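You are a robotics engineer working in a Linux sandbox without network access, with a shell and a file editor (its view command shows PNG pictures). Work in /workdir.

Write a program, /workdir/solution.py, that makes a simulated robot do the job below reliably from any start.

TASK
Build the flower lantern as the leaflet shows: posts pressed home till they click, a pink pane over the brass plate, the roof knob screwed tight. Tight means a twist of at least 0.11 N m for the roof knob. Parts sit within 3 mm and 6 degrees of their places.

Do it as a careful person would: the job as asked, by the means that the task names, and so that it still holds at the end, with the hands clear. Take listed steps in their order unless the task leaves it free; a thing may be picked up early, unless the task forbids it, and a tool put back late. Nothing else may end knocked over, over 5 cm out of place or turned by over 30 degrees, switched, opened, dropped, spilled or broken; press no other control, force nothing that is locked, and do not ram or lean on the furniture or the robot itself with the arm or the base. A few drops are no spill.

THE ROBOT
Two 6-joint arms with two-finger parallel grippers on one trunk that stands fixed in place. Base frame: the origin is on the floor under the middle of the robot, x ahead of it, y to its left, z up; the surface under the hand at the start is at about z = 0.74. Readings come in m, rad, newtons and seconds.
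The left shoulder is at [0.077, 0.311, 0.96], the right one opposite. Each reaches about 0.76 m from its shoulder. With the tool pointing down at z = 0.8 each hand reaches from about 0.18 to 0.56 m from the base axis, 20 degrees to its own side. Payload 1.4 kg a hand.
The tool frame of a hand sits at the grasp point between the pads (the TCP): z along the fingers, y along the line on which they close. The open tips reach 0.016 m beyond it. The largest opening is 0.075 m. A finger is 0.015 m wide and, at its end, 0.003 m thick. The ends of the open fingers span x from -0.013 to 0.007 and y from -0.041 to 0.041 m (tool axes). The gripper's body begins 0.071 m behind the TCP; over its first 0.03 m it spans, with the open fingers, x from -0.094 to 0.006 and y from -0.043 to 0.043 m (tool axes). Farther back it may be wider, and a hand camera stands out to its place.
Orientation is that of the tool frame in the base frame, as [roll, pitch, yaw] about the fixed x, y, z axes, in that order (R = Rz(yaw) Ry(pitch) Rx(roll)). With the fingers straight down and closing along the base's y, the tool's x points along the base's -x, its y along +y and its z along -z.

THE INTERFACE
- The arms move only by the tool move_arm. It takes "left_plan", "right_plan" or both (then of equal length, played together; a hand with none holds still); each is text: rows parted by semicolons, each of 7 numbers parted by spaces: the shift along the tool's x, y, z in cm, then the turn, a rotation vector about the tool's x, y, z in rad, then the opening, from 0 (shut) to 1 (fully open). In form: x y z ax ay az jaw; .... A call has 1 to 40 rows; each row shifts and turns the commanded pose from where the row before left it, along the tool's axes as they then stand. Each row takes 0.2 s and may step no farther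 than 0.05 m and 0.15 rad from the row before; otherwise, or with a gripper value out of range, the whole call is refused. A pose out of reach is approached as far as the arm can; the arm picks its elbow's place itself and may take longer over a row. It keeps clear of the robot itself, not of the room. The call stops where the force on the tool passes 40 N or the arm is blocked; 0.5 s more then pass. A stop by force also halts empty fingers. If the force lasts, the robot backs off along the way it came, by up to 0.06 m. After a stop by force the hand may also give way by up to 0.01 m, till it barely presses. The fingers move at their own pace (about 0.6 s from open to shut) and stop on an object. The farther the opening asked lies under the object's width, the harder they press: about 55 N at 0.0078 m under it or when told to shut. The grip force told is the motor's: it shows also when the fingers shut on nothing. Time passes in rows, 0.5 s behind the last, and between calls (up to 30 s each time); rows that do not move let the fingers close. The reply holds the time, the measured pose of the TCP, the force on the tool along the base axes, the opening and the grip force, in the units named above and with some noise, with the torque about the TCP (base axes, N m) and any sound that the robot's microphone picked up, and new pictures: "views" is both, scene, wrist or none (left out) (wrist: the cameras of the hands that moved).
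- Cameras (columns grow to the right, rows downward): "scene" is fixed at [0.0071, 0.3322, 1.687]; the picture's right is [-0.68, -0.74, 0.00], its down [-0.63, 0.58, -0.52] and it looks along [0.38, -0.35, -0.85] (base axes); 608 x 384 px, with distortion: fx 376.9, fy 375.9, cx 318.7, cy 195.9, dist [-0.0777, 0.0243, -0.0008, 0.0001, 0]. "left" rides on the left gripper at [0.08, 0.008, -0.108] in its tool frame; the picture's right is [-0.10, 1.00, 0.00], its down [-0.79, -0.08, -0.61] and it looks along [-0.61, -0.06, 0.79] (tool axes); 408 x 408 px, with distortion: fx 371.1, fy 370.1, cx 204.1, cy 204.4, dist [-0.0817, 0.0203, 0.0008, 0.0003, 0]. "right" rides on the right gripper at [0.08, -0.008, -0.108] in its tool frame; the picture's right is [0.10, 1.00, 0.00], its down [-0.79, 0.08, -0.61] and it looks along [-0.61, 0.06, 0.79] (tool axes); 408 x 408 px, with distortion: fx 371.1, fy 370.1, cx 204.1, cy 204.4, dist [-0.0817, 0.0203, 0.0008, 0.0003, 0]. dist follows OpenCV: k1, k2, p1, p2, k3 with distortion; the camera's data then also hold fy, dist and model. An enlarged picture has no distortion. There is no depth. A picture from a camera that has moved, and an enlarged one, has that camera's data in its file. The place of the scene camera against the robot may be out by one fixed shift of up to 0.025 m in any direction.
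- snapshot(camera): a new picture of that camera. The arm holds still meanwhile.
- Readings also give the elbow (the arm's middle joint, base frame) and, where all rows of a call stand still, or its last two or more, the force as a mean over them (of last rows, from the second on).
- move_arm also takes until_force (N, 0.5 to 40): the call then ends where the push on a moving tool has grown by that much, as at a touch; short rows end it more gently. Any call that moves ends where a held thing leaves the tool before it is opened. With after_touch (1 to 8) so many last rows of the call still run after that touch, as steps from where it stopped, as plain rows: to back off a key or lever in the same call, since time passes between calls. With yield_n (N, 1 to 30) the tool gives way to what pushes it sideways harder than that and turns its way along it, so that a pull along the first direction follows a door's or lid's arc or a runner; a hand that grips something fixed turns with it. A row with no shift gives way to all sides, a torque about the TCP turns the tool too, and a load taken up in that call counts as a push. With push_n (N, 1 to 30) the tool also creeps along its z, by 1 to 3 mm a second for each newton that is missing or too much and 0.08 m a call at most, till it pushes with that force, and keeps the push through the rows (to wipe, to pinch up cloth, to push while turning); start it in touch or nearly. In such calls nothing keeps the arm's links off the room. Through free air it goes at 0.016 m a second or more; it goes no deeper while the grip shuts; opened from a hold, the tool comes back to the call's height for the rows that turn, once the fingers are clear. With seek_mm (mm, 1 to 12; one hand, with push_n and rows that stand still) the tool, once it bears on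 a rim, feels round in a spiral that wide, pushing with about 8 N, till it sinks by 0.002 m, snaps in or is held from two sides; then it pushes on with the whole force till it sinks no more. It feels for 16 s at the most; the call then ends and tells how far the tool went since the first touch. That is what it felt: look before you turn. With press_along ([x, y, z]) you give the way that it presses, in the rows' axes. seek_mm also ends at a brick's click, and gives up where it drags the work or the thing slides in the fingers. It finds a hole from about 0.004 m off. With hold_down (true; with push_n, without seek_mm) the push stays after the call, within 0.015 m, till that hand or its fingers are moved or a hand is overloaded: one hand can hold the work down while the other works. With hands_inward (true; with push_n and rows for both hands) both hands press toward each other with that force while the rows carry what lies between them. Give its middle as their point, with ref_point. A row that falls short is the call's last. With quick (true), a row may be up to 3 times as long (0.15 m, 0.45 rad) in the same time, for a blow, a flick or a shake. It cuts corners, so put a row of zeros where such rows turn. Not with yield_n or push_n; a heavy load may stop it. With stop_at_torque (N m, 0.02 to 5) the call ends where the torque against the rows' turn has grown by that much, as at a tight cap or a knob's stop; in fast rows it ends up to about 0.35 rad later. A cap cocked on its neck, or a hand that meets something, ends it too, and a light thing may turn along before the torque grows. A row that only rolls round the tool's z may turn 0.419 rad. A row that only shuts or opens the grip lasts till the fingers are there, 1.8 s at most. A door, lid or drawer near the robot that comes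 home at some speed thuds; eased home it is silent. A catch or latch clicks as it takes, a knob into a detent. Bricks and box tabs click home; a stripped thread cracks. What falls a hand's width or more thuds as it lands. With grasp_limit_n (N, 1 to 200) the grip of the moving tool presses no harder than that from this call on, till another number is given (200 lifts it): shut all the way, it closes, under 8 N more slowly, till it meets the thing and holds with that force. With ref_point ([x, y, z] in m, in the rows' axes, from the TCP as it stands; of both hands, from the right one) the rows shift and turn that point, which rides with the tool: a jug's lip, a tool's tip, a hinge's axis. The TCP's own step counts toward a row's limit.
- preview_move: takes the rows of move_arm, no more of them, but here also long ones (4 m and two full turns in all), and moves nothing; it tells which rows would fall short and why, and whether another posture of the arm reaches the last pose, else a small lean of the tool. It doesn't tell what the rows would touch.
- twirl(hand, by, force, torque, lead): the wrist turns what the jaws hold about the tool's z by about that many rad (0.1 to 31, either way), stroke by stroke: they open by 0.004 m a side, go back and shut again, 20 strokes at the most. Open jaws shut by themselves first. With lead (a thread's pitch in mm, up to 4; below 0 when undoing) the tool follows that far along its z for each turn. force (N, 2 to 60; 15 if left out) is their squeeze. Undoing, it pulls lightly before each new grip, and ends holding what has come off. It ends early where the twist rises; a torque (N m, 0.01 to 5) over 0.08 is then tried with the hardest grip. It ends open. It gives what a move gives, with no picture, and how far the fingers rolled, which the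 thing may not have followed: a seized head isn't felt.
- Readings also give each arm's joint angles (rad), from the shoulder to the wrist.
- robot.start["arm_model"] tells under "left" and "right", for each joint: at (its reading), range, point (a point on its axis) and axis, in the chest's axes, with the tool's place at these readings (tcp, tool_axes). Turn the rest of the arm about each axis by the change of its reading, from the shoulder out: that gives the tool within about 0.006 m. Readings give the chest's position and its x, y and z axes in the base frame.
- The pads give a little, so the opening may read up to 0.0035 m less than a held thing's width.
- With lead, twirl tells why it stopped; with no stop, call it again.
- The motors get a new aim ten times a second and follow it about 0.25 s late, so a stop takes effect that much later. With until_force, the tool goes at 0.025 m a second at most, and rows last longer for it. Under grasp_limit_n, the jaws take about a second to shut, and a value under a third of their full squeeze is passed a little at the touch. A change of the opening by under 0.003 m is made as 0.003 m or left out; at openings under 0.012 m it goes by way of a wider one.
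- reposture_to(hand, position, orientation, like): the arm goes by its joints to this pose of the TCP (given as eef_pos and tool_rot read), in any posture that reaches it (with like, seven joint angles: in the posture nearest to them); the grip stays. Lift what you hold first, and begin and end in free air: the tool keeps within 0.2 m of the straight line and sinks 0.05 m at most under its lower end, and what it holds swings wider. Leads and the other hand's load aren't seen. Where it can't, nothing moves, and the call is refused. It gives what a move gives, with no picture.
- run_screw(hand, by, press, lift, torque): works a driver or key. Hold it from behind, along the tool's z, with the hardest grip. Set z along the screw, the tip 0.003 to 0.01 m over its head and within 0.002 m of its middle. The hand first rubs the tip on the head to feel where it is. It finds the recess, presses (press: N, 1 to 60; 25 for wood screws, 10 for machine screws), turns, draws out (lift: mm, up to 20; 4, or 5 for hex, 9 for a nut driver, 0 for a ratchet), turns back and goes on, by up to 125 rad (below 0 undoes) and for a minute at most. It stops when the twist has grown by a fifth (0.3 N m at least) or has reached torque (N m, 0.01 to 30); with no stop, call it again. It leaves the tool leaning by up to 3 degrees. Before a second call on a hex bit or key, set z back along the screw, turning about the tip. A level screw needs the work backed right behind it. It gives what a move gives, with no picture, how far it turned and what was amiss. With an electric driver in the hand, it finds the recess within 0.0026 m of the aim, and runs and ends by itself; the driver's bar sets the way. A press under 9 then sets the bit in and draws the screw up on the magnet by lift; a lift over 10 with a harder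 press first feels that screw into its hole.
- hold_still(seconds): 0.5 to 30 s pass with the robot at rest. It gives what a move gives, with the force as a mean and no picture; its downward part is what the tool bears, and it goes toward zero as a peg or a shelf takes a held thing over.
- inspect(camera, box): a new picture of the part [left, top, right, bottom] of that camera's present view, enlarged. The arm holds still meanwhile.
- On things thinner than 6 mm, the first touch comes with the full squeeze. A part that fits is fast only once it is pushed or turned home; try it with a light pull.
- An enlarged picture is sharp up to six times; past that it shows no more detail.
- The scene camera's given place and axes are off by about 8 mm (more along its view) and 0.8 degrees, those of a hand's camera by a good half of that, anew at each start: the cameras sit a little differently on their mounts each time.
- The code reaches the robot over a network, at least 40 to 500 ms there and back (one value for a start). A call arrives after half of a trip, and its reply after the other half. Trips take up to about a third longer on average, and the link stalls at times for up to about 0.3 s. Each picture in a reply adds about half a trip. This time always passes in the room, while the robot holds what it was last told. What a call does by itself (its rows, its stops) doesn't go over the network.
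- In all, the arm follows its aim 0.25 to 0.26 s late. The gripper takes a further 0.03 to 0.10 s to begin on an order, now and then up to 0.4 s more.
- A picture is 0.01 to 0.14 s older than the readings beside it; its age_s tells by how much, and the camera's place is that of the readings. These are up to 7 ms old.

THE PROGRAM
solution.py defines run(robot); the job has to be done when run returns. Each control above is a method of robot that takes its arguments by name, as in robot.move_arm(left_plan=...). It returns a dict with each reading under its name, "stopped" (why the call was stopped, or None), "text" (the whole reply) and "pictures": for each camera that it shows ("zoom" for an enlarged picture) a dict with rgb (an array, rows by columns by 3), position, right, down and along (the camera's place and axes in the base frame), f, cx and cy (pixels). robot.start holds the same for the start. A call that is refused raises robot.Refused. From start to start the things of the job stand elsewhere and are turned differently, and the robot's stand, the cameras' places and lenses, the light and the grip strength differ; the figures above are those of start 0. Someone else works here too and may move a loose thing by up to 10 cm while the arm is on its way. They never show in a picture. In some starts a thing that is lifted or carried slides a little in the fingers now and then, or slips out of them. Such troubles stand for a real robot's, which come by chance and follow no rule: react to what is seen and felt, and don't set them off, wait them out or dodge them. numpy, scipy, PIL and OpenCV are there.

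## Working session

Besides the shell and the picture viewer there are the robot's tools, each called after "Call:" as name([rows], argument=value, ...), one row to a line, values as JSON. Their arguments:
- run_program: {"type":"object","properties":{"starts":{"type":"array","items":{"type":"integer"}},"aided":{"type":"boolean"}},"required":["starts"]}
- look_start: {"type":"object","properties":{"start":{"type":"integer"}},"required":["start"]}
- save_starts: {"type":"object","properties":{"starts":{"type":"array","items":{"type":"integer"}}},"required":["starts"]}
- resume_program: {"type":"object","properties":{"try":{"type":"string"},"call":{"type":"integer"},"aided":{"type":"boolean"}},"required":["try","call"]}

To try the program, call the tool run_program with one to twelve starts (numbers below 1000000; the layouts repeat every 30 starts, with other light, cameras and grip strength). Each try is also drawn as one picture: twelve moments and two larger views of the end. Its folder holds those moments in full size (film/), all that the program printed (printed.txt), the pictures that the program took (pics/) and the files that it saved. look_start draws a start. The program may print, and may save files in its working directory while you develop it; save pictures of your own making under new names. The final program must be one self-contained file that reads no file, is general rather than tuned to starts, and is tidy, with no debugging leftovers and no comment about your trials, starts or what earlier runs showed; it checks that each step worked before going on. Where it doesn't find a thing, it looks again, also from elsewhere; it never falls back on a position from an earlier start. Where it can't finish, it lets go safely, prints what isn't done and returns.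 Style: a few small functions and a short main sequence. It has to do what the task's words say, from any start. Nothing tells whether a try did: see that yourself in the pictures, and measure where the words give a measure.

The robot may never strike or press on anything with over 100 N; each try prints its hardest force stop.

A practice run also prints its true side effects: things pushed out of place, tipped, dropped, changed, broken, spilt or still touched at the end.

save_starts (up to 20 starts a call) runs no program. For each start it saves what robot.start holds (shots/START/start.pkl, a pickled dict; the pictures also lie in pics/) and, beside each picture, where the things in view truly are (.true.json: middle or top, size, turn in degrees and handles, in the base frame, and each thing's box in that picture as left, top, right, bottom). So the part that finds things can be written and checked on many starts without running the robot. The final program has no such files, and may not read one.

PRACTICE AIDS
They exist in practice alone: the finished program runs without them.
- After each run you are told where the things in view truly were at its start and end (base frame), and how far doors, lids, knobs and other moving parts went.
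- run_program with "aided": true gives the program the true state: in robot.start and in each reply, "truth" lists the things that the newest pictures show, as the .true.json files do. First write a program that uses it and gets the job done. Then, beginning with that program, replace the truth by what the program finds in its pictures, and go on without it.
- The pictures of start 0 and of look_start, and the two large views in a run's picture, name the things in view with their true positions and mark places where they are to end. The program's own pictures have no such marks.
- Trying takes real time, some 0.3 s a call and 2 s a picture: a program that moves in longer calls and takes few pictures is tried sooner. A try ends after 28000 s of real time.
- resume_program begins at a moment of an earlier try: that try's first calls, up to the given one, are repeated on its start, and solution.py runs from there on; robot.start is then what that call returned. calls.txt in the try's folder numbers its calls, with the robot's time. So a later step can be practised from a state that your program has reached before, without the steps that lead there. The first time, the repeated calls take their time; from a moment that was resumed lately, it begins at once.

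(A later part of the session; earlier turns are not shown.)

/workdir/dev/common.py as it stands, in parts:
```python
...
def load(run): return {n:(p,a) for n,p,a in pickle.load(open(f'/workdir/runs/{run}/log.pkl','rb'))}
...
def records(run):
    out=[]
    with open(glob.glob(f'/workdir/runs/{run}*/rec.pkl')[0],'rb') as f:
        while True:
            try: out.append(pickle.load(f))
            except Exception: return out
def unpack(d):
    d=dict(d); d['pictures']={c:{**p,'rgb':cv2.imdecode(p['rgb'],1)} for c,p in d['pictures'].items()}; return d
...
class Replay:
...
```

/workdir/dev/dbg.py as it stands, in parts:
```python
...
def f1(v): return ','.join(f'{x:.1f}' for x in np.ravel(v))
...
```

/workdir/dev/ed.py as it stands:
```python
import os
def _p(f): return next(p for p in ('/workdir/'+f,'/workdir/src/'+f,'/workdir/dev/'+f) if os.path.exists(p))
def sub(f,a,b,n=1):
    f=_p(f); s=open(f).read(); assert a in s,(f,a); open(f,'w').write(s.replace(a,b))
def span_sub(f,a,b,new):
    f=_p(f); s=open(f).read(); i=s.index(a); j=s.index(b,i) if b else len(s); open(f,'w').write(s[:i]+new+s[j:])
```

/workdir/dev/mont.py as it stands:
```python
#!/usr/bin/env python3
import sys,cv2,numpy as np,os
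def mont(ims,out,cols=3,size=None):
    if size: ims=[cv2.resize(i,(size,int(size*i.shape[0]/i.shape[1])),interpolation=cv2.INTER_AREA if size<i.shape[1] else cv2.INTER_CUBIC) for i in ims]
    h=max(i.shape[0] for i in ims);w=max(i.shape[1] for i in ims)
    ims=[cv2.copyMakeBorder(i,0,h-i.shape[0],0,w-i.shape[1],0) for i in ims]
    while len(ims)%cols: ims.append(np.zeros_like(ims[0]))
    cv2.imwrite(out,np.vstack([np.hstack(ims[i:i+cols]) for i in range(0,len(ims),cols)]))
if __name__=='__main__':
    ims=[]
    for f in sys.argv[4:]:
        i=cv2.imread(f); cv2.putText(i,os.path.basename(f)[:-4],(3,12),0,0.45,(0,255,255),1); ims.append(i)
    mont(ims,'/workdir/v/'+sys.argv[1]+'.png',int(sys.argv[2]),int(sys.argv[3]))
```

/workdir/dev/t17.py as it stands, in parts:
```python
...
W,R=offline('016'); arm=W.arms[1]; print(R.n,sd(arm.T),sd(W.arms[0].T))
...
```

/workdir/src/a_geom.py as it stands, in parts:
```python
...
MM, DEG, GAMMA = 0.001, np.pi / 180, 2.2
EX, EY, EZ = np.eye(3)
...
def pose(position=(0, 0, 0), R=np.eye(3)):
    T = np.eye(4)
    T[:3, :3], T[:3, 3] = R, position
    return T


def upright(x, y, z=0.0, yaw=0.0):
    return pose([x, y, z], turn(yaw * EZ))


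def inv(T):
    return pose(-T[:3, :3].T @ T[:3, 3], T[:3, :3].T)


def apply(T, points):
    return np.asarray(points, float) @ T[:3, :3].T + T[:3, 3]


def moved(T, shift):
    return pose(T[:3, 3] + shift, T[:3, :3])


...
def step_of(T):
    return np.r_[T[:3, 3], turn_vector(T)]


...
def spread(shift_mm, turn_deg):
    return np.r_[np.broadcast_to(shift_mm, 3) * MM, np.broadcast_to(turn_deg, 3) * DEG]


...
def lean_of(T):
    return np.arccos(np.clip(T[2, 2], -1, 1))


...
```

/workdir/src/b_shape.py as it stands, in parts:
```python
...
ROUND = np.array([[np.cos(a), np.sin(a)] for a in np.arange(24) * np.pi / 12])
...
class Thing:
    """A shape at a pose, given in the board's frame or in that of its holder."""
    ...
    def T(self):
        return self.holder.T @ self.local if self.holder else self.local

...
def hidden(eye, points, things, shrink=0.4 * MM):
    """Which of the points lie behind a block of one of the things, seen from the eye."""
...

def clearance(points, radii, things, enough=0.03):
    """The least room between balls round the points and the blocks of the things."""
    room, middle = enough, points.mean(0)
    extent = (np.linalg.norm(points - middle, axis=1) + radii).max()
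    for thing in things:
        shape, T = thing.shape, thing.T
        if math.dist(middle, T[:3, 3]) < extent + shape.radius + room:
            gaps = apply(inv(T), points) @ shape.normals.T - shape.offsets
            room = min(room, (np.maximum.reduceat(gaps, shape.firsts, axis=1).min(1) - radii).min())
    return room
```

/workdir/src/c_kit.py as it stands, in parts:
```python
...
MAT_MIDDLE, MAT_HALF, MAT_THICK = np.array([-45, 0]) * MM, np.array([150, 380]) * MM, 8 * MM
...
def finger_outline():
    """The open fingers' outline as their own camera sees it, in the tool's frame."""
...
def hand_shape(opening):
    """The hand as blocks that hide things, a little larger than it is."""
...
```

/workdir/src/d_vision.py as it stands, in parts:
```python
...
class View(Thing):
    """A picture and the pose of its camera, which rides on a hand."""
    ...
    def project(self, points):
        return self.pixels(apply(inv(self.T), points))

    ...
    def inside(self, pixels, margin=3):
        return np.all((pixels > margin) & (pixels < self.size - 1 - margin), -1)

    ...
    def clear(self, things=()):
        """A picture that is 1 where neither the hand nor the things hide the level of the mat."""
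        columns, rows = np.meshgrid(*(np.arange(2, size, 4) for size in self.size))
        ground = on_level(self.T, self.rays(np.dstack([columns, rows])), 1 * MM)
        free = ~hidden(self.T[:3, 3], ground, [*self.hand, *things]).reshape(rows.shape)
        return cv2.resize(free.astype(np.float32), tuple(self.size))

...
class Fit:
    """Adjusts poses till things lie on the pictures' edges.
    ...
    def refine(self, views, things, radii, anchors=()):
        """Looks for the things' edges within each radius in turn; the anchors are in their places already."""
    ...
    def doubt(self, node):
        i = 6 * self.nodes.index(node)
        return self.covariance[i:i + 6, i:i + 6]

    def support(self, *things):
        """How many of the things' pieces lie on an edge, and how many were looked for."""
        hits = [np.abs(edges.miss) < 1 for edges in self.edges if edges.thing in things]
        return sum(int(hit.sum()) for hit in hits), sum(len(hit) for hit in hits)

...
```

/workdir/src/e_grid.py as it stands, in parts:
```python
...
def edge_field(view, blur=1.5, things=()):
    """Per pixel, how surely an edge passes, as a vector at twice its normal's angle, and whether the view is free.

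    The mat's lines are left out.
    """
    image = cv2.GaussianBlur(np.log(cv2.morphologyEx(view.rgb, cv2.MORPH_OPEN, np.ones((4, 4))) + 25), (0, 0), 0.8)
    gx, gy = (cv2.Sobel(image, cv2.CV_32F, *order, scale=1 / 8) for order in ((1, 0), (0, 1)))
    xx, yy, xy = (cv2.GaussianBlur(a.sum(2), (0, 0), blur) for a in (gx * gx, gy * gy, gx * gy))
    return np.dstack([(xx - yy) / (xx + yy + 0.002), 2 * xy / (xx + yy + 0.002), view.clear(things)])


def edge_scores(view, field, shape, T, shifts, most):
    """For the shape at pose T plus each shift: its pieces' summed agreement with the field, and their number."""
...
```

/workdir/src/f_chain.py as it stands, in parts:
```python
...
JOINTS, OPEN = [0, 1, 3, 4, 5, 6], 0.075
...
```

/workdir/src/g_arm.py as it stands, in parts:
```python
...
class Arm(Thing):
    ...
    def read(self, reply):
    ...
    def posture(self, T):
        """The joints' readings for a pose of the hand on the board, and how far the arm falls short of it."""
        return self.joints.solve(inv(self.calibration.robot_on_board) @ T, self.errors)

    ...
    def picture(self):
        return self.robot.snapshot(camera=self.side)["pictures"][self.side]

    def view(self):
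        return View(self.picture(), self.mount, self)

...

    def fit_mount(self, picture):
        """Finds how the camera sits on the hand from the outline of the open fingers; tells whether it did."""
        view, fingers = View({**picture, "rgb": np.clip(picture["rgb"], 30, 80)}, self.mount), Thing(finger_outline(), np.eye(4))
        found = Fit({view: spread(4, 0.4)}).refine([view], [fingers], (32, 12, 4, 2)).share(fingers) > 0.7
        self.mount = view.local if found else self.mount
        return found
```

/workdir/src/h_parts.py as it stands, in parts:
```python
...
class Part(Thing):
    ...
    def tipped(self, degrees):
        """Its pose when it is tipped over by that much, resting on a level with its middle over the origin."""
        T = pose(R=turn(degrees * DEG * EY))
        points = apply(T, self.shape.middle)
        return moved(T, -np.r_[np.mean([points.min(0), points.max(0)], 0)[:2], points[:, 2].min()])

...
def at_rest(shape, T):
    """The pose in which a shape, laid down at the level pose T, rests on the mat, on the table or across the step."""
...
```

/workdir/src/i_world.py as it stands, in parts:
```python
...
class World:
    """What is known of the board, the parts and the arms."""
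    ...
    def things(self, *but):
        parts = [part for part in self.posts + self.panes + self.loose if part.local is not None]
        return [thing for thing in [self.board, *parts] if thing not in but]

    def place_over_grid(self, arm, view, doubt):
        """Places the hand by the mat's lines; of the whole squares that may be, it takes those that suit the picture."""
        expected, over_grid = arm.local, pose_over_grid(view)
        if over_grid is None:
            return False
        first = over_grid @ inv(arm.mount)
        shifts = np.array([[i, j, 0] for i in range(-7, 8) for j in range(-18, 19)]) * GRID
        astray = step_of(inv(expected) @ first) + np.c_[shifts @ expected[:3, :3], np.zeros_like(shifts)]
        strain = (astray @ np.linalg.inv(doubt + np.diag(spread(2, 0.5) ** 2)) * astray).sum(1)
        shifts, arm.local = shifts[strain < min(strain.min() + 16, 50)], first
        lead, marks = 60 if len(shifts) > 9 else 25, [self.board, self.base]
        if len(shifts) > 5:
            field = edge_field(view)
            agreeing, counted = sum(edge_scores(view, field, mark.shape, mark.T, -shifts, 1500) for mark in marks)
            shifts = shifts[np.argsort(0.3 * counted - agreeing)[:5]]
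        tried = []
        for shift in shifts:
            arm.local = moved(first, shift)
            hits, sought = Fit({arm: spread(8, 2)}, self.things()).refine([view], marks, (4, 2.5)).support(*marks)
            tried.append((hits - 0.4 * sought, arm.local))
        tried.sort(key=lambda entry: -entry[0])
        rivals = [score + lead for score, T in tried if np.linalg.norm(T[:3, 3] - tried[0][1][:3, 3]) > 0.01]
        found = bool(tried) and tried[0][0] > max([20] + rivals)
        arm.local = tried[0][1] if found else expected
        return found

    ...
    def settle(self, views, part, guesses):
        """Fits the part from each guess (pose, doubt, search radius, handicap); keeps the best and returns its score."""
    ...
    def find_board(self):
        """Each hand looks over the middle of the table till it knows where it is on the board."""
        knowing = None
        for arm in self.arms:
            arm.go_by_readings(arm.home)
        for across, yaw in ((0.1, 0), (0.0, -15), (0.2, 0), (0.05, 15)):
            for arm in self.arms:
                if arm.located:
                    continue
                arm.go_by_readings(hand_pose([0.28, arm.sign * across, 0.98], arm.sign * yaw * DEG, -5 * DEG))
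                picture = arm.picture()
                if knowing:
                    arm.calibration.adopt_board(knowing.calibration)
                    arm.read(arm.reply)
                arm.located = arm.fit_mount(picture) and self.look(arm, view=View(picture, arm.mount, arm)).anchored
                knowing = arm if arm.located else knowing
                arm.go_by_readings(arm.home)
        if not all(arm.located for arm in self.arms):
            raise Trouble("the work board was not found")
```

View /workdir/v/a.png

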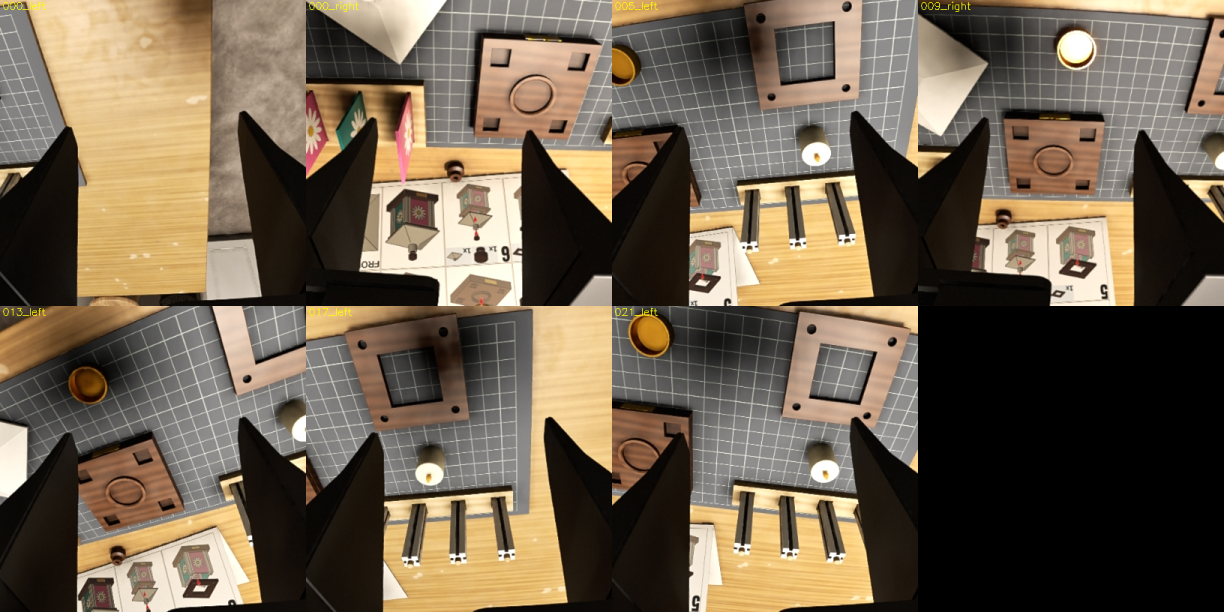

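```bash
cd /workdir/dev; cat > t28.py <<'EOF'
import common
from common import *
src=open('/workdir/src/i_world.py').read().replace("        rivals = ","        print('   tried',len(shifts),[(round(s),f1(T[:2,3]/MM)) for s,T in tried[:3]],'lead',lead)\n        rivals = ").replace("        if over_grid is None:\n","        if over_grid is None:\n            print('   nogrid')\n")
exec(src,common.__dict__)
src=open('/workdir/src/g_arm.py').read().replace("        self.mount = view.local if","        print('  mount',self.side,found,f1(step_of(inv(self.mount)@view.local)/spread(1,1)))\n        self.mount = view.local if")
exec(src,common.__dict__)
for run in sys.argv[1:]:
    R=Replay(run); W=common.World(R); print(run)
    try: W.find_board()
    except (Diverged,Trouble) as e: print('  ',repr(e))
EOF
python3 t28.py 033_start{40,43,31,30,32,52,48}
```

```text
033_start40
  mount left False 3.9,0.2,3.8,0.0,0.1,0.2
  mount right True 4.2,-4.3,6.1,-0.2,-0.0,0.1
   tried 5 [(301, '-166.1,6.2'), (142, '-166.2,46.1'), (83, '-166.3,205.6')] lead 60
  mount left False -0.3,-0.6,18.1,0.1,0.1,0.4
  mount left True -0.4,-1.6,20.9,0.1,-0.1,0.0
   tried 5 [(159, '-166.7,300.2'), (126, '-166.9,320.6'), (109, '-166.8,280.5')] lead 60
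  mount left True 0.0,-0.2,-0.1,-0.2,-0.0,0.0
   tried 5 [(224, '-161.5,151.0'), (164, '-161.5,131.2'), (152, '-161.5,171.0')] lead 60
   Trouble('the work board was not found')
033_start43
  mount left True -4.9,-3.2,0.5,-0.1,-0.1,0.0
   tried 5 [(236, '-205.0,212.8'), (215, '-205.0,193.0'), (210, '-205.2,233.1')] lead 60
  mount right True -1.1,-3.6,-0.9,0.2,0.0,0.0
   tried 5 [(346, '-209.5,-2.6'), (169, '-209.8,177.4'), (167, '-209.7,-202.4')] lead 60
  mount left True -0.0,-0.2,0.0,-0.1,0.0,0.0
   tried 5 [(327, '-192.5,115.0'), (216, '-192.5,135.0'), (214, '-192.5,95.0')] lead 25
033_start31
  mount left True 1.7,-4.9,-3.5,-0.2,-0.0,0.3
   tried 5 [(239, '-208.5,204.5'), (206, '-208.6,224.8'), (187, '-208.6,184.9')] lead 60
  mount right True 0.8,3.5,-10.3,-0.1,0.1,0.2
   tried 5 [(213, '-211.2,-5.8'), (106, '-211.5,-205.9'), (103, '-210.6,134.7')] lead 60
  mount left True 0.1,-0.4,-0.1,-0.2,-0.0,0.0
   tried 5 [(323, '-211.4,113.8'), (199, '-211.4,93.9'), (187, '-211.4,133.9')] lead 25
033_start30
  mount left True 0.8,-0.8,-2.5,0.2,-0.1,-0.2
   tried 5 [(260, '-209.5,200.2'), (230, '-209.6,220.3'), (223, '-209.5,180.5')] lead 60
  mount right True 0.4,-10.7,-4.4,0.1,0.1,-0.3
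   tried 5 [(375, '-207.8,-3.9'), (236, '-207.8,36.1'), (192, '-207.9,175.9')] lead 60
  mount left True -0.3,0.1,-0.4,0.0,0.1,-0.1
   tried 5 [(349, '-210.8,110.6'), (221, '-210.8,130.5'), (217, '-210.8,90.6')] lead 25
033_start32
  mount left True -3.1,0.2,5.4,0.1,0.1,0.0
   tried 5 [(340, '-211.5,-0.0'), (184, '-211.6,200.0'), (168, '-211.8,220.1')] lead 60
  mount right True 1.2,-1.5,-2.2,0.1,-0.0,0.1
   tried 5 [(201, '-212.9,-206.8'), (186, '-212.9,-226.8'), (167, '-213.0,-186.8')] lead 60
  mount right True 0.1,-0.1,-0.1,-0.1,-0.0,-0.0
   tried 5 [(327, '-208.0,-117.6'), (210, '-208.1,-97.6'), (193, '-207.9,-137.5')] lead 25
033_start52
  mount left True -3.9,1.5,-2.0,-0.1,0.1,0.3
   tried 5 [(259, '-209.0,204.1'), (233, '-209.1,224.2'), (223, '-209.1,184.3')] lead 60
  mount right True 0.1,-0.0,-10.6,0.2,-0.0,-0.1
   tried 5 [(368, '-214.5,5.8'), (213, '-215.2,146.3'), (203, '-214.9,185.8')] lead 60
  mount left True -0.5,-0.2,0.0,-0.1,0.2,0.0
   tried 5 [(320, '-211.1,113.2'), (203, '-211.2,133.2'), (200, '-211.1,93.2')] lead 25
033_start48
  mount left True -0.5,-2.7,-8.0,0.3,0.2,0.6
   tried 5 [(231, '-213.9,299.7'), (185, '-214.0,319.6'), (175, '-214.0,239.8')] lead 60
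  mount right True -2.8,-3.4,4.0,0.4,-0.5,-0.4
   tried 5 [(318, '-210.3,92.1'), (210, '-210.6,192.6'), (206, '-210.7,212.7')] lead 60
  mount left True -0.2,0.2,-0.0,0.1,0.1,0.1
   tried 5 [(325, '-213.1,209.1'), (252, '-213.2,229.4'), (244, '-213.2,189.3')] lead 25
```

```bash
cd /workdir/dev; python3 - <<'EOF'
from ed import *
span_sub('g_arm.py','    def fit_mount',None,'''    def fit_mount(self, picture):
        """Finds how the camera sits on the hand from the outline of the open fingers; tells whether it did."""
        dimmed, fingers, tried = {**picture, "rgb": np.clip(picture["rgb"], 25, 80)}, Thing(finger_outline(), np.eye(4)), []
        for ahead in (0, -8, 8, -16, 16, -24, 24):
            view = View(dimmed, self.mount @ pose(ahead * MM * EZ))
            fit = Fit({view: spread(4, 0.4)}).refine([view], [fingers], (32, 12, 4, 2))
            tried.append((fit.share(fingers), view.local))
        share, mount = max(tried, key=lambda entry: entry[0])
        self.mount = mount if share > 0.7 else self.mount
        return share > 0.7
''')
sub('i_world.py','''        lead, marks = 60 if len(shifts) > 9 else 25, [self.board, self.base]
''','''        lead, marks = 50 if len(shifts) > 30 else 25, self.things()
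''')
sub('i_world.py','((0.1, 0), (0.0, -15), (0.2, 0), (0.05, 15))','((0.1, 0), (0.04, -12), (0.2, 0), (0.06, 15))')
sub('t28.py','''"        self.mount = view.local if","        print('  mount',self.side,found,f1(step_of(inv(self.mount)@view.local)/spread(1,1)))\\n        self.mount = view.local if"''','''"        self.mount = mount if","        print('  mount',self.side,[round(s,2) for s,m in tried],f1(step_of(inv(self.mount)@mount)/spread(1,1)))\\n        self.mount = mount if"''')
EOF
time python3 t28.py 033_start{40,43,31,30,32,52,48,49,33,35} | grep -v Diverged | sed 's/0\.\([0-9][0-9]*\)\([],]\)/.\1\2/g' | cut -c1-120
```

```text
033_start40
  mount left [.41, .38, .93, .22, .93, .16, .93] -.3,-1.7,2.9,-.0,-.2,0.0
   tried 5 [(379, '-162.0,198.2'), (291, '-162.1,258.3'), (268, '-162.1,138.5')] lead 50
  mount right [.95, .49, .95, .43, .95, .47, .49] 4.2,-4.3,6.2,-.2,-.0,0.1
   tried 5 [(311, '-166.1,6.2'), (153, '-166.1,26.2'), (147, '-166.1,-13.9')] lead 25
033_start43
  mount left [.95, .95, .95, .95, .5, .45, .39] -4.9,-3.2,.5,-.1,-.1,0.0
   tried 5 [(289, '-204.9,212.8'), (240, '-205.2,153.2'), (228, '-205.2,273.1')] lead 50
  mount right [.94, .94, .92, .94, .91, .18, .37] -1.1,-3.6,-.9,.2,.0,0.0
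   tried 5 [(346, '-209.4,-2.6'), (207, '-209.5,17.4'), (199, '-209.5,37.4')] lead 50
  mount left [.96, .96, .96, .95, .96, .45, .45] -.0,-.2,.0,-.1,.0,0.0
   tried 5 [(366, '-192.5,115.0'), (230, '-192.5,95.0'), (220, '-192.5,135.0')] lead 25
033_start31
  mount left [.92, .92, .92, .92, .44, .51, .22] 1.8,-4.9,-3.5,-.2,-.0,0.3
   tried 5 [(307, '-208.5,204.6'), (238, '-208.7,264.8'), (234, '-208.6,145.1')] lead 50
  mount right [.95, .95, .95, .95, .25, .95, .25] .8,3.5,-1.3,-.1,.1,0.2
   tried 5 [(213, '-211.2,-5.8'), (102, '-211.2,-25.8'), (91, '-211.5,14.3')] lead 25
033_start30
  mount left [.91, .91, .91, .91, .9, .91, .37] .8,-.8,-2.5,.2,-.1,-0.2
   tried 5 [(310, '-209.5,200.2'), (248, '-209.5,260.1'), (220, '-209.7,140.6')] lead 50
  mount right [.96, .96, .39, .96, .21, .44, .17] .4,-1.7,-4.4,.1,.1,-0.3
   tried 5 [(377, '-207.7,-3.9'), (250, '-207.7,-23.9'), (240, '-207.7,16.1')] lead 25
033_start32
  mount left [.95, .95, .95, .47, .95, .38, .96] -3.0,.1,5.8,.1,.0,0.1
   tried 5 [(340, '-211.6,-0.0'), (196, '-211.7,20.0'), (156, '-211.7,40.0')] lead 50
  mount right [.91, .91, .91, .9, .91, .27, .4] 1.1,-1.5,-2.2,.1,-.0,0.1
   tried 5 [(210, '-213.0,-207.1'), (170, '-212.9,-226.7'), (152, '-213.0,-186.8')] lead 25
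033_start52
  mount left [.93, .93, .93, .93, .48, .38, .44] -3.9,1.5,-2.0,-.1,.1,0.3
   tried 5 [(302, '-209.0,204.2'), (258, '-209.1,264.1'), (248, '-209.2,144.5')] lead 50
  mount right [.95, .96, .94, .95, .18, .94, .36] .1,.0,-1.7,.3,-.0,-0.1
   tried 5 [(368, '-214.5,5.8'), (237, '-214.5,-14.2'), (228, '-214.5,25.8')] lead 50
  mount left [.93, .93, .93, .92, .93, .18, .45] -.5,-.2,.0,-.1,.2,0.0
   tried 5 [(334, '-211.1,113.2'), (207, '-211.1,133.2'), (200, '-211.1,93.2')] lead 25
033_start48
  mount left [.92, .92, .92, .92, .49, .92, .04] -.5,-2.7,-8.0,.3,.2,0.6
   tried 5 [(299, '-213.9,299.7'), (234, '-214.0,239.8'), (209, '-213.8,359.3')] lead 50
  mount right [.87, .86, .91, .47, .91, .42, .36] -2.9,-3.4,4.1,.4,-.4,-0.4
   tried 5 [(341, '-21.3,92.1'), (212, '-21.4,72.1'), (177, '-21.4,112.0')] lead 25
033_start49
  mount left [.91, .9, .91, .31, .91, .16, .36] 1.2,-3.2,1.3,.2,.1,-0.3
   tried 5 [(330, '-213.2,199.3'), (256, '-213.2,259.5'), (236, '-213.3,139.7')] lead 50
  mount right [.91, .91, .91, .9, .91, .88, .33] 3.5,-2.6,-4.0,.1,.1,-0.1
   tried 5 [(364, '-212.8,-1.9'), (220, '-212.8,-21.9'), (212, '-212.8,18.1')] lead 25
033_start33
  mount left [.92, .91, .92, .52, .92, .43, .92] -1.7,-2.4,7.1,.1,-.0,-0.1
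   tried 5 [(338, '-209.7,151.8'), (223, '-21.0,212.3'), (197, '-209.8,92.0')] lead 50
  mount right [.95, .95, .95, .95, .56, .62, .46] -.6,2.4,-7.2,-.2,.0,0.3
   tried 5 [(326, '-213.1,-48.7'), (180, '-213.1,-68.6'), (176, '-213.2,-28.7')] lead 25
033_start35
  mount left [.92, .91, .93, .56, .93, .14, .93] .8,-1.1,7.5,.2,.1,0.0
   tried 5 [(360, '-214.8,140.4'), (235, '-214.9,120.7'), (232, '-214.8,200.5')] lead 50
  mount right [.96, .96, .96, .49, .95, .43, .95] 1.1,2.5,5.0,.2,-.1,-0.3
   tried 5 [(292, '-21.4,-50.2'), (167, '-21.5,-70.1'), (120, '-229.5,-50.0')] lead 25
real	0m14.429s
user	0m20.040s
sys	0m0.499s
```

```bash
cd /workdir/dev; cat >> ../src/l_find.py <<'EOF'


def likely_poses(views, fields, part, posture, step, count):
    """The poses in that posture, anywhere on and round the mat, that best explain the pictures' edges, with scores."""
    points = apply(posture, part.shape.middle)
    turns = part.turns if abs(posture[2, 2]) > 0.8 else 1
    yaws = [0] if turns > 4 else np.arange(0, 2 * np.pi / turns, 1.2 * step / np.abs(points[:, :2]).max())
    grid = np.dstack(np.meshgrid(np.arange(-0.236, 0.19, step), np.arange(-0.48, 0.48, step), [0.0])).reshape(-1, 3)
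    grid[:, 2] = -MAT_THICK * np.clip((np.abs(grid[:, :2] - MAT_MIDDLE) - MAT_HALF).max(1) / 0.02 + 0.3, 0, 1)
    totals = np.zeros((len(yaws), 2, len(grid)))
    for view, field in zip(views, fields):
        seen = np.flatnonzero(view.inside(view.project(grid + points.mean(0)), -20))
        for total, yaw in zip(totals, yaws):
            total[:, seen] += edge_scores(view, field, part.shape, upright(0, 0, 0, yaw) @ posture, grid[seen], 150)
    scores, found = totals[:, 0] / (totals[:, 1] + 20), []
    for _ in range(count):
        which, where = np.unravel_index(scores.argmax(), scores.shape)
        found.append((scores[which, where], upright(*grid[where, :2], 0, yaws[which]) @ posture))
        scores[:, np.linalg.norm(grid - grid[where], axis=1) < 0.02] = -1
    return found
EOF
cat > sv.py <<'EOF'
from common import *
ST=unpack(records('016')[0][2])
class Rb: start=ST
def load_survey(run):
    d=pickle.load(open(glob.glob(f'/workdir/runs/{run}*/survey.pkl')[0],'rb')); W=World(Rb); views=[]
    h=Thing(hand_shape(OPEN),np.eye(4))
    for T,hl,p in d['views']:
        v=View({**p,'rgb':cv2.imdecode(p['rgb'],1)},inv(hl),h); v.local,v.holder=T,None; views.append(v)
    tr={t['name'].split()[-1]:t for t in d['truth']}; off=np.r_[tr['base']['centre'][:2],.748]
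    for t in tr.values(): t['at']=np.array(t['centre'])-off
    return W,views,d['n'],tr
RUNS=[f'033_start{s}' for s in (49,43,31,33,30,32,52,35,48)]
EOF
cat > t29.py <<'EOF'
from sv import *
for run in RUNS[int(sys.argv[1])::2]:
    W,views,n,tr=load_survey(run); views=views[:n]; t0=time.time()
    for part in (W.roof,W.frame,W.candle,W.cup,W.knob):
        step=.008 if part.turns<=4 else .004
        fields=[edge_field(v,step/.0027,W.things()) for v in views]
        c=likely_poses(views,fields,part,np.eye(4),step,4); at=tr[part.name]['at']; out=[]
        best=[]
        for s,T in c:
            T=at_rest(part.shape,T); sh=W.settle(views,part,[(T,part.doubt([6,6,1],3,6) if setattr(part,'local',T) is None else 0,12,0)])
            err=np.linalg.norm(apply(part.T,[0,0,part.shape.middle[:,2].max()/2])[:2]-at[:2])/MM
            out.append(f'{s:.2f}/{sh:.2f}'+(f'*{err:.0f}' if err<25 else '')); best.append((err,part.local))
        part.local=min(best,key=lambda e:e[0])[1]
        print(run[-2:],part.name,tr[part.name]['tilt'],' '.join(out).replace('0.','.'),flush=True)
    print('time',round(time.time()-t0))
EOF
export OMP_NUM_THREADS=1; (python3 t29.py 0 > /tmp/a.txt 2>&1 & python3 t29.py 1 > /tmp/b.txt 2>&1; wait); cat /tmp/a.txt /tmp/b.txt
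```

```text
49 roof 0 .53/.40 .41/.42 .34/.49 .33/.28*3
49 frame 0 .65/.71 .58/.66 .52/.94 .46/.31
49 candle 90 .44/.34 .30/.17 .28/.28 .28/.30
49 cup 0 .78/.77*0 .49/.47 .47/.76 .44/.34
49 knob 0 .37/.42*6 .35/.50 .35/.29 .34/.33
time 21
31 roof 0 .56/.46 .38/.47 .36/.52 .36/.59*0
31 frame 0 .66/.81 .58/.54 .57/.68 .57/.87*0
31 candle 0 .58/.87*0 .44/.28 .32/.37 .30/.43
31 cup 17 .46/.35 .46/.54 .45/.30 .44/.56
31 knob 0 .40/.41 .35/.50 .34/.79*0 .30/.42
time 21
30 roof 0 .52/.45 .44/.76*0 .38/.47 .29/.44
30 frame 5 .64/.70 .62/.77 .60/.73 .48/.95
30 candle 0 .57/.91*0 .44/.35 .33/.46 .31/.50
30 cup 0 .70/.68*0 .48/.30 .47/.64 .46/.70
30 knob 0 .45/.42 .44/.76*0 .35/.54 .33/.54
time 21
52 roof 0 .53/.45 .42/.52 .40/.74*0 .36/.43
52 frame 0 .64/.58 .59/.74 .53/.96 .49/.68
52 candle 0 .54/.93*0 .41/.36 .32/.39 .32/.47
52 cup 15 .70/.90*0 .46/.49 .45/.30 .45/.54
52 knob 0 .47/.74*1 .40/.40 .38/.33 .31/.62
time 21
48 roof 0 .53/.45 .35/.41 .32/.47 .32/.62*0
48 frame 0 .63/.55 .57/.95 .56/.52 .52/.89*0
48 candle 0 .43/.39 .38/.81*0 .35/.12 .31/.36
48 cup 17 .48/.32 .45/.48 .43/.24 .43/.51
48 knob 0 .41/.43 .36/.46 .32/.45 .29/.52*0
time 21
43 roof 9 .51/.40 .33/.76*0 .28/.34 .28/.42
43 frame 0 .67/.78 .54/.59 .48/.92*0 .45/.72
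43 candle 0 .47/.30 .43/.79*0 .31/.41 .30/.19
43 cup 12 .64/.81*0 .45/.23 .42/.60 .42/.45
43 knob 0 .40/.37 .40/.40*5 .39/.57 .31/.52
time 21
33 roof 0 .54/.43 .38/.49 .38/.82*0 .35/.57
33 frame 0 .63/.69 .59/.72 .56/.91*0 .53/.65
33 candle 17 .43/.40 .32/.49*3 .29/.23 .29/.55
33 cup 0 .64/.81*0 .46/.48 .44/.78 .44/.50
33 knob 0 .40/.42 .34/.42 .31/.52 .31/.38
time 21
32 roof 0 .54/.44 .36/.54 .31/.41 .30/.42
32 frame 0 .64/.73 .63/.67 .48/.48 .47/.94*0
32 candle 0 .58/.91*0 .40/.35 .30/.44 .28/.25
32 cup 0 .78/.78*0 .48/.79 .48/.49 .44/.42
32 knob 0 .37/.32 .37/.55 .36/.39 .32/.29
time 22
35 roof 0 .54/.44 .46/.51 .39/.51 .38/.47
35 frame 0 .62/.73 .58/.52 .49/.89*0 .48/.95
35 candle 0 .44/.79*0 .38/.36 .29/.28 .29/.25
35 cup 0 .72/.70*0 .44/.43 .43/.82 .42/.43
35 knob 0 .35/.40 .32/.44 .29/.39 .29/.37
time 21
```

```bash
cd /workdir/dev; cat > t29.py <<'EOF'
from sv import *
for run in sys.argv[1:]:
    W,views,n,tr=load_survey('033_start'+run); views=views[:n]; t0=time.time()
    for part in (W.roof,W.frame,W.candle,W.cup,W.knob):
        step=.008 if part.turns<=4 else .004
        fields=[edge_field(v,step/.0027,W.things()) for v in views]
        c=likely_poses(views,fields,part,np.eye(4),step,4); at=tr[part.name]['at']; out=[]
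        for s,T in c:
            part.local=at_rest(part.shape,T); fit=Fit({part:part.doubt([6,6,1],3,6)},W.things()).refine(views,[part],(12,6,2.5))
            err=np.linalg.norm(apply(part.T,[0,0,part.shape.middle[:,2].max()/2])[:2]-at[:2])/MM
            out.append(f'{s:.2f} ({T[0,3]/MM:.0f},{T[1,3]/MM:.0f}) %d/%d'%fit.support(part)+(f'*{err:.0f}' if err<25 else ''))
        part.local=at_rest(part.shape,upright(*at[:2],0,tr[part.name]['yaw']*DEG))
        print(run[-2:],part.name,f1(at[:2]/MM),' | '.join(out).replace('0.','.'),flush=True)
    cv2.imwrite('/workdir/v/a.png',np.vstack([np.hstack([cv2.resize(v.rgb[...,::-1],(306,306)) for v in views[i:i+4]]) for i in (0,4)]))
EOF
python3 t29.py 49 35
```

```text
49 roof -121.0,-316.0 .53 (-4,-8) 272/668 | .41 (52,-192) 220/444 | .34 (20,0) 299/607 | .33 (-116,-320) 99/349*3
49 frame -123.0,363.0 .65 (-12,-8) 168/233 | .58 (20,-8) 72/104 | .52 (4,8) 72/74 | .45 (-124,360) 211/241*0
49 candle 20.0,424.0 .44 (-52,-56) 51/147 | .28 (-104,-264) 9/85 | .28 (-52,-16) 44/153 | .28 (8,-188) 35/129
49 cup -28.0,120.0 .78 (-28,120) 142/182*0 | .49 (56,180) 67/138 | .47 (52,48) 22/27 | .44 (-48,-52) 19/56
49 knob -130.0,38.0 .37 (-132,40) 28/59*6 | .35 (-20,124) 26/45 | .35 (-56,-64) 27/93 | .34 (-36,108) 21/75
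35 roof -130.0,-312.0 .54 (-4,-8) 295/666 | .46 (52,-192) 204/393 | .39 (20,0) 256/506 | .38 (84,-192) 100/215
35 frame -115.0,331.0 .62 (-12,-8) 113/149 | .58 (20,-8) 51/97 | .50 (-124,-304) 92/99 | .49 (-116,328) 304/341*0
35 candle -153.0,-167.0 .44 (-152,-168) 33/39*0 | .38 (-52,-56) 49/124 | .29 (-52,28) 41/153 | .29 (-52,-12) 47/168
35 cup -95.0,176.0 .72 (-96,176) 102/143*0 | .45 (-96,-260) 16/63 | .44 (56,180) 54/124 | .43 (52,48) 23/25
35 knob 120.0,-141.0 .36 (120,-140) 51/69*1 | .35 (-60,-64) 32/80 | .33 (-168,-184) 24/52 | .29 (-60,56) 41/105[ WARN:0@22.906] global loadsave.cpp:1063 imwrite_ Unsupported depth image for selected encoder is fallbacked to CV_8U.
```

View /workdir/v/a.png

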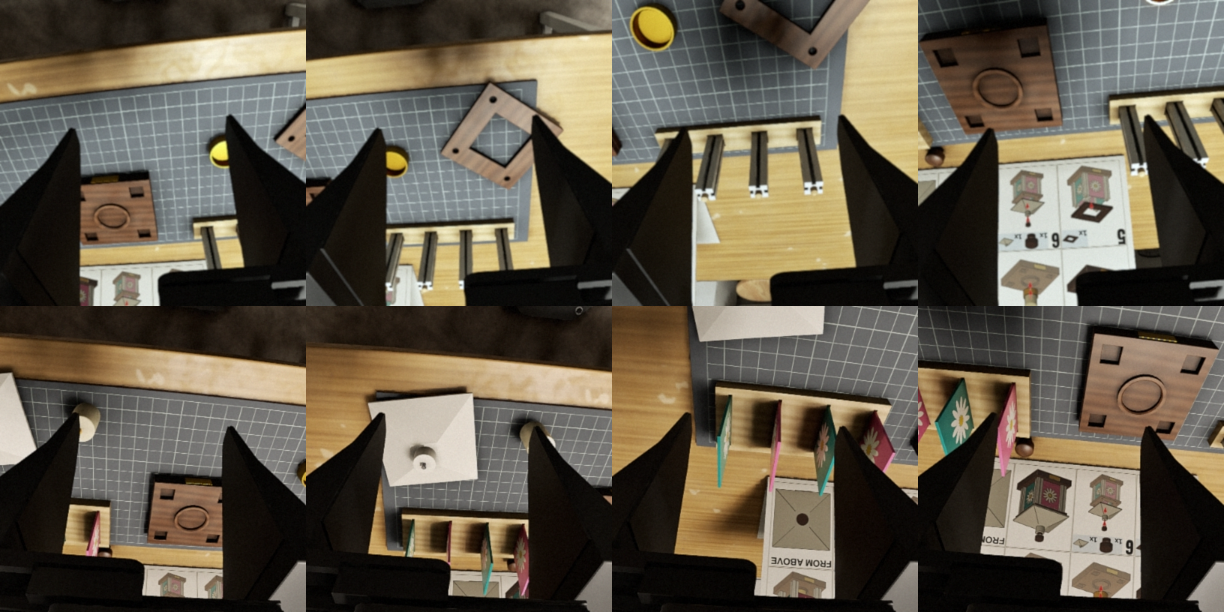

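```bash
cd /workdir/dev; python3 - <<'EOF'
from ed import *
span_sub('b_shape.py','def clearance',None,'''def gaps(points, thing):
    """How far each of the points is from the thing's nearest block, or a little less."""
    beyond = apply(inv(thing.T), points) @ thing.shape.normals.T - thing.shape.offsets
    return np.maximum.reduceat(beyond, thing.shape.firsts, axis=1).min(1)


def clearance(points, radii, things, enough=0.03):
    """The least room between balls round the points and the things."""
    room, middle = enough, points.mean(0)
    extent = (np.linalg.norm(points - middle, axis=1) + radii).max()
    for thing in things:
        if math.dist(middle, thing.T[:3, 3]) < extent + thing.shape.radius + room:
            room = min(room, (gaps(points, thing) - radii).min())
    return room
''')
sub('e_grid.py','view.clear(things)])','cv2.erode(view.clear(things), np.ones((7, 7)))])')
sub('l_find.py','def likely_poses(views, fields, part, posture, step, count):','def likely_poses(world, views, part, posture, count):')
span_sub('l_find.py','    turns = part.turns if','    totals = ','''    turns, size = part.turns if abs(posture[2, 2]) > 0.8 else 1, np.abs(points[:, :2]).max(0)
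    step, known = 0.007 if size.max() > 0.04 else 0.004, world.things(part)
    yaws = [0] if turns > 4 else np.arange(0, 2 * np.pi / turns, step / size.max())
    grid = np.dstack(np.meshgrid(np.arange(-0.236, 0.19, step), np.arange(-0.48, 0.48, step), [0.0])).reshape(-1, 3)
    for thing in known:
        grid = grid[gaps(grid + 0.012 * EZ, thing) > min(0.8 * size.min() - 3 * MM, 0.04 if thing.holder or thing is not world.board else 0.011)]
    grid[:, 2] = -MAT_THICK * np.clip((np.abs(grid[:, :2] - MAT_MIDDLE) - MAT_HALF).max(1) / 0.02 + 0.3, 0, 1)
''')
sub('l_find.py','''    for view, field in zip(views, fields):
''','''    for view in views:
        field = edge_field(view, step / 0.0027, known)
''')
EOF
python3 - <<'EOF'
from sv import *
W,views,n,tr=load_survey('033_start35'); v=views[0]; ims=[]
for o in (OPEN,0):
    v.hand[0].shape=hand_shape(o); c=v.clear(); print(c.mean()); ims.append(c)
EOF
```

```text
0.6490773
0.6752211
```

```bash
cd /workdir/dev; python3 - <<'EOF'
from ed import *
sub('l_find.py','''min(0.8 * size.min() - 3 * MM, 0.04 if thing.holder or thing is not world.board else 0.011)]''','''0.8 * size.min() - 3 * MM]''')
sub('l_find.py','''    for thing in known:
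        grid = grid[gaps(grid + 0.012 * EZ, thing)''','''    for thing in known:
        grid = grid[gaps(grid + 0.012 * EZ, thing)''')
EOF
grep -n "s.solid(SQUARE \* MAT_HALF" ../src/c_kit.py; python3 - <<'EOF'
import sys; sys.path.insert(0,'/workdir/dev')
from ed import *
# racks as a thing of their own, so that the mat does not count as an obstacle
sub('l_find.py','''    for thing in known:
        grid = grid[gaps(grid + 0.012 * EZ, thing) > 0.8 * size.min() - 3 * MM]
''','''    for rim in 0.7 * size.min() * np.c_[np.r_[ROUND[::3], [[0, 0]]], np.zeros(9)]:
        grid = grid[np.min([gaps(grid + rim + 0.012 * EZ, thing) for thing in known], 0) > 0]
''')
EOF
cat > t29.py <<'EOF'
from sv import *
for run in RUNS[int(sys.argv[1])::2]:
    W,views,n,tr=load_survey(run); views=views[:int(sys.argv[2])]; t0=time.time()
    for part in (W.roof,W.frame,W.candle,W.cup,W.knob):
        c=likely_poses(W,views,part,np.eye(4),3); at=tr[part.name]['at']; out=[]
        for s,T in c:
            part.local=at_rest(part.shape,T); fit=Fit({part:part.doubt([6,6,1],3,6)},W.things()).refine(views,[part],(12,6,2.5))
            err=np.linalg.norm(apply(part.T,[0,0,part.shape.middle[:,2].max()/2])[:2]-at[:2])/MM
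            out.append(f'{s:.2f} {fit.share(part):.2f}'+(f'*{err:.0f}' if err<25 else ''))
        part.local=at_rest(part.shape,upright(*at[:2],0,tr[part.name]['yaw']*DEG))
        print(run[-2:],part.name[:4],tr[part.name]['tilt'],' | '.join(out).replace('0.','.'),flush=True)
    print('time',round(time.time()-t0))
EOF
export OMP_NUM_THREADS=1; (python3 t29.py 0 18 > /tmp/a.txt 2>&1 & python3 t29.py 1 18 > /tmp/b.txt 2>&1; wait); cat /tmp/a.txt /tmp/b.txt
```

```text
16:    s.solid(SQUARE * MAT_HALF / MM, [(1, -8), (1, 0)], MAT_MIDDLE / MM, piece=15)
49 roof 0 .41 .50*0 | .27 .38 | .22 .34
49 fram 0 .55 .87*0 | .28 .38*19 | .27 .53*23
49 cand 90 .27 .44 | .24 .36 | .24 .34
49 cup 0 .82 .74*0 | .35 .34 | .35 .35
49 knob 0 .42 .45*9 | .28 .35 | .27 .36
time 39
31 roof 0 .41 .60*0 | .26 .38 | .22 .39
31 fram 0 .65 .87*0 | .30 .42*21 | .29 .50
31 cand 0 .65 .90*0 | .23 .27 | .23 .33
31 cup 17 .47 .79*0 | .40 .35 | .39 .31
31 knob 0 .43 .77*0 | .33 .22 | .29 .24
time 36
30 roof 0 .42 .82*0 | .28 .34 | .19 .23
30 fram 5 .56 .75*0 | .28 .38*21 | .25 .35*24
30 cand 0 .63 .92*0 | .31 .39 | .22 .40
30 cup 0 .76 .69*0 | .33 .31 | .30 .33
30 knob 0 .51 .81*0 | .24 .37 | .23 .36
time 39
52 roof 0 .42 .78*0 | .26 .39 | .21 .36
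52 fram 0 .59 .90*0 | .29 .51 | .26 .51*12
52 cand 0 .60 .91*0 | .38 .37 | .27 .33
52 cup 15 .74 .93*0 | .38 .32 | .35 .30
52 knob 0 .54 .74*1 | .27 .35 | .27 .26
time 37
48 roof 0 .44 .67*0 | .26 .32 | .26 .36
48 fram 0 .61 .89*0 | .34 .50*21 | .26 .40
48 cand 0 .53 .90*0 | .26 .37 | .24 .22
48 cup 17 .44 .56*5 | .41 .38 | .40 .42*8
48 knob 0 .35 .44*10 | .27 .37 | .21 .21
time 36
43 roof 9 .34 .74*0 | .32 .37 | .20 .23
43 fram 0 .60 .92*0 | .28 .43*22 | .26 .54
43 cand 0 .54 .86*0 | .34 .42 | .27 .17
43 cup 12 .68 .79*0 | .33 .30 | .30 .32
43 knob 0 .49 .52*4 | .28 .34 | .26 .53
time 38
33 roof 0 .42 .77*0 | .28 .41 | .21 .31
33 fram 0 .55 .90*0 | .31 .51 | .25 .51
33 cand 17 .33 .48*3 | .27 .29 | .23 .59
33 cup 0 .70 .82*0 | .44 .49 | .26 .27
33 knob 0 .40 .44*7 | .24 .47*13 | .21 .38
time 37
32 roof 0 .43 .75*0 | .29 .37 | .21 .36
32 fram 0 .53 .94*0 | .26 .51 | .25 .51
32 cand 0 .62 .90*0 | .24 .38 | .21 .38
32 cup 0 .82 .77*0 | .36 .28 | .25 .25
32 knob 0 .38 .77*1 | .19 .36 | .19 .45
time 38
35 roof 0 .44 .68*0 | .21 .28 | .20 .31*10
35 fram 0 .57 .89*0 | .24 .40 | .21 .46
35 cand 0 .54 .89*0 | .22 .18 | .22 .20
35 cup 0 .79 .66*0 | .37 .25 | .35 .33
35 knob 0 .41 .76*1 | .24 .32*16 | .22 .50
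time 36
```

```bash
cd /workdir/dev; cat >> ../src/l_find.py <<'EOF'


def locate(world, views, part):
    """Gives the part the pose that the pictures bear out best, upright if that will do; returns how good that is."""
    best, part.holder = (0, None), None
    for tip in (0, 90, 180) if part.tipping else (0,):
        for score, part.local in likely_poses(world, views, part, part.tipped(tip), 3):
            guesses = [(at_rest(part.shape, moved(part.T, shift)), part.doubt([4, 4, 1], 3, 5), 10, 0)
                       for shift in 6 * MM * np.array([0 * EX, EX, -EX, EY, -EY])]
            score += world.settle(views, part, guesses) - 0.05 * (tip > 0)
            best = max(best, (score, part.local), key=lambda entry: entry[0])
        if best[0] > 1.3:
            break
    score, part.local = best
    return score
EOF
python3 - <<'EOF'
from ed import *
sub('l_find.py','np.arange(0, 2 * np.pi / turns, step / size.max())','np.arange(0, 2 * np.pi / turns, 0.007 / size.max())')
EOF
cat > t29.py <<'EOF'
from sv import *
import common
_s=World.settle
def settle(self,views,part,g):
    s=_s(self,views,part,g); err=np.linalg.norm(apply(part.T,[0,0,part.shape.middle[:,2].max()/2])[:2]-at[:2])/MM
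    out.append(f'{sc.pop(0):.2f}+{s:.2f}'+(f'*{err:.0f}/{lean_of(part.T)/DEG:.0f}' if err<25 else '')); return s
World.settle=settle
_l=common.likely_poses
def lp(*a):
    r=_l(*a); sc.extend(s for s,T in r); out.append('|'); return r
common.likely_poses=lp
for run in RUNS[int(sys.argv[1])::2]:
    W,views,n,tr=load_survey(run); views=views[:int(sys.argv[2])]; t0=time.time()
    for part in (W.roof,W.frame,W.candle,W.cup,W.knob):
        at=tr[part.name]['at']; out=[]; sc=[]; s=locate(W,views,part)
        print(run[-2:],part.name[:4],tr[part.name]['tilt'],f'{s:.2f}',' '.join(out).replace('0.','.'),flush=True)
    print('time',round(time.time()-t0))
EOF
export OMP_NUM_THREADS=1; (timeout 570 python3 t29.py 0 18 > /tmp/a.txt 2>&1 & timeout 570 python3 t29.py 1 18 > /tmp/b.txt 2>&1; wait); cat /tmp/a.txt /tmp/b.txt | grep -v 'fram 0\|cand 0\|cup 0'
```

```text
49 roof 0 0.91 | .41+.50*0/0 .27+.45 .22+.35
49 cand 90 1.08 | .27+.52 .24+.37 .24+.35 | .42+.36 .40+.72*17/88 .40+.47 | .22+.54 .21+.24 .20+.51
49 knob 0 1.03 | .42+.62*0/0 .28+.40 .26+.26 | .51+.52*1/90 .33+.27 .32+.33 | .50+.48*11/180 .21+.38 .20+.33
time 149
31 roof 0 1.01 | .41+.60*0/0 .26+.46 .22+.42
31 cup 17 1.25 | .47+.78*0/17 .40+.35 .38+.36 | .54+.23 .50+.35 .50+.42*13/89 | .43+.38 .42+.84*0/162 .40+.35
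31 knob 0 1.26 | .43+.83*0/1 .34+.35 .30+.33 | .47+.51*1/89 .38+.38 .33+.38 | .50+.55*3/177 .25+.27 .21+.38
time 139
30 roof 0 1.24 | .42+.82*0/0 .28+.36 .19+.24
30 fram 5 1.31 | .56+.75*0/5 .28+.40 .25+.38
30 knob 0 1.32 | .51+.81*0/0 .25+.36 .23+.46
time 44
52 roof 0 1.20 | .42+.78*0/0 .26+.42 .21+.40
52 cup 15 1.67 | .74+.93*0/16 .38+.33 .33+.36
52 knob 0 1.29 | .54+.75*1/0 .27+.33 .27+.37 | .54+.66*4/71 .35+.39 .33+.33 | .43+.57*0/180 .23+.40 .22+.39
time 74
48 roof 0 1.11 | .44+.67*0/0 .26+.36 .26+.44
48 cup 17 1.15 | .44+.72*0/15 .41+.41 .40+.69*1/16 | .53+.41*12/87 .46+.49 .46+.44 | .40+.44 .40+.77*0/163 .37+.77*0/163
48 knob 0 0.97 | .35+.62*0/0 .26+.38 .21+.35 | .48+.50*0/90 .29+.41 .29+.41 | .44+.46*4/179 .28+.43 .23+.45
time 136
43 roof 9 1.07 | .34+.73*0/9 .32+.46 .20+.22
43 cup 12 1.47 | .68+.80*1/14 .37+.46 .30+.35
43 knob 0 1.28 | .49+.80*0/1 .28+.46 .26+.54 | .46+.52*0/90 .32+.55 .32+.65 | .51+.55*2/176 .24+.46 .23+.30
time 74
33 roof 0 1.20 | .42+.78*0/0 .28+.48 .21+.35
33 cand 17 1.19 | .33+.86*0/17 .27+.38 .23+.63 | .45+.44 .43+.45 .43+.47 | .32+.36*6/177 .21+.66 .20+.59
33 knob 0 0.89 | .40+.50*9/1 .24+.46*11/1 .21+.40 | .43+.49*4/89 .28+.43 .28+.32 | .39+.45*3/179 .20+.41 .19+.33
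time 146
32 roof 0 1.18 | .43+.75*0/0 .29+.42 .21+.36
32 knob 0 1.14 | .38+.76*1/1 .19+.46 .19+.53 | .42+.48*4/90 .29+.34 .27+.45 | .38+.45*3/171 .22+.30 .21+.52
time 75
35 roof 0 1.13 | .44+.68*0/0 .21+.38 .20+.35*10/1
35 knob 0 1.17 | .41+.76*1/1 .24+.37*17/1 .22+.61 | .42+.52*2/89 .30+.42 .29+.37*10/90 | .37+.53*0/180 .23+.32 .23+.30
time 74
```

```bash
cd /workdir/dev; cat > t30.py <<'EOF'
from sv import *
rows=[]
for run,name in [('33','knob'),('48','knob'),('49','knob'),('35','knob'),('32','knob'),('48','cup'),('49','candle')]:
    W,views,n,tr=load_survey('033_start'+run); ims=[]; at=tr[name]['at']
    for v in views:
        p=v.project(at[None])[0]
        if v.inside(p,25) and not hidden(v.T[:3,3],at[None],v.hand+W.things())[0]:
            M=np.array([[2.0,0,70-2*p[0]],[0,2,70-2*p[1]]]); ims.append(cv2.warpAffine(v.rgb[...,::-1],M,(140,140),flags=cv2.INTER_CUBIC))
    ims=ims[:7]; rows.append(np.hstack(ims+[np.zeros((140,140,3))]*(7-len(ims))))
cv2.imwrite('/workdir/v/a.png',np.clip(np.vstack(rows),0,255).astype(np.uint8))
EOF
python3 t30.py
```

```text
(no output)
```

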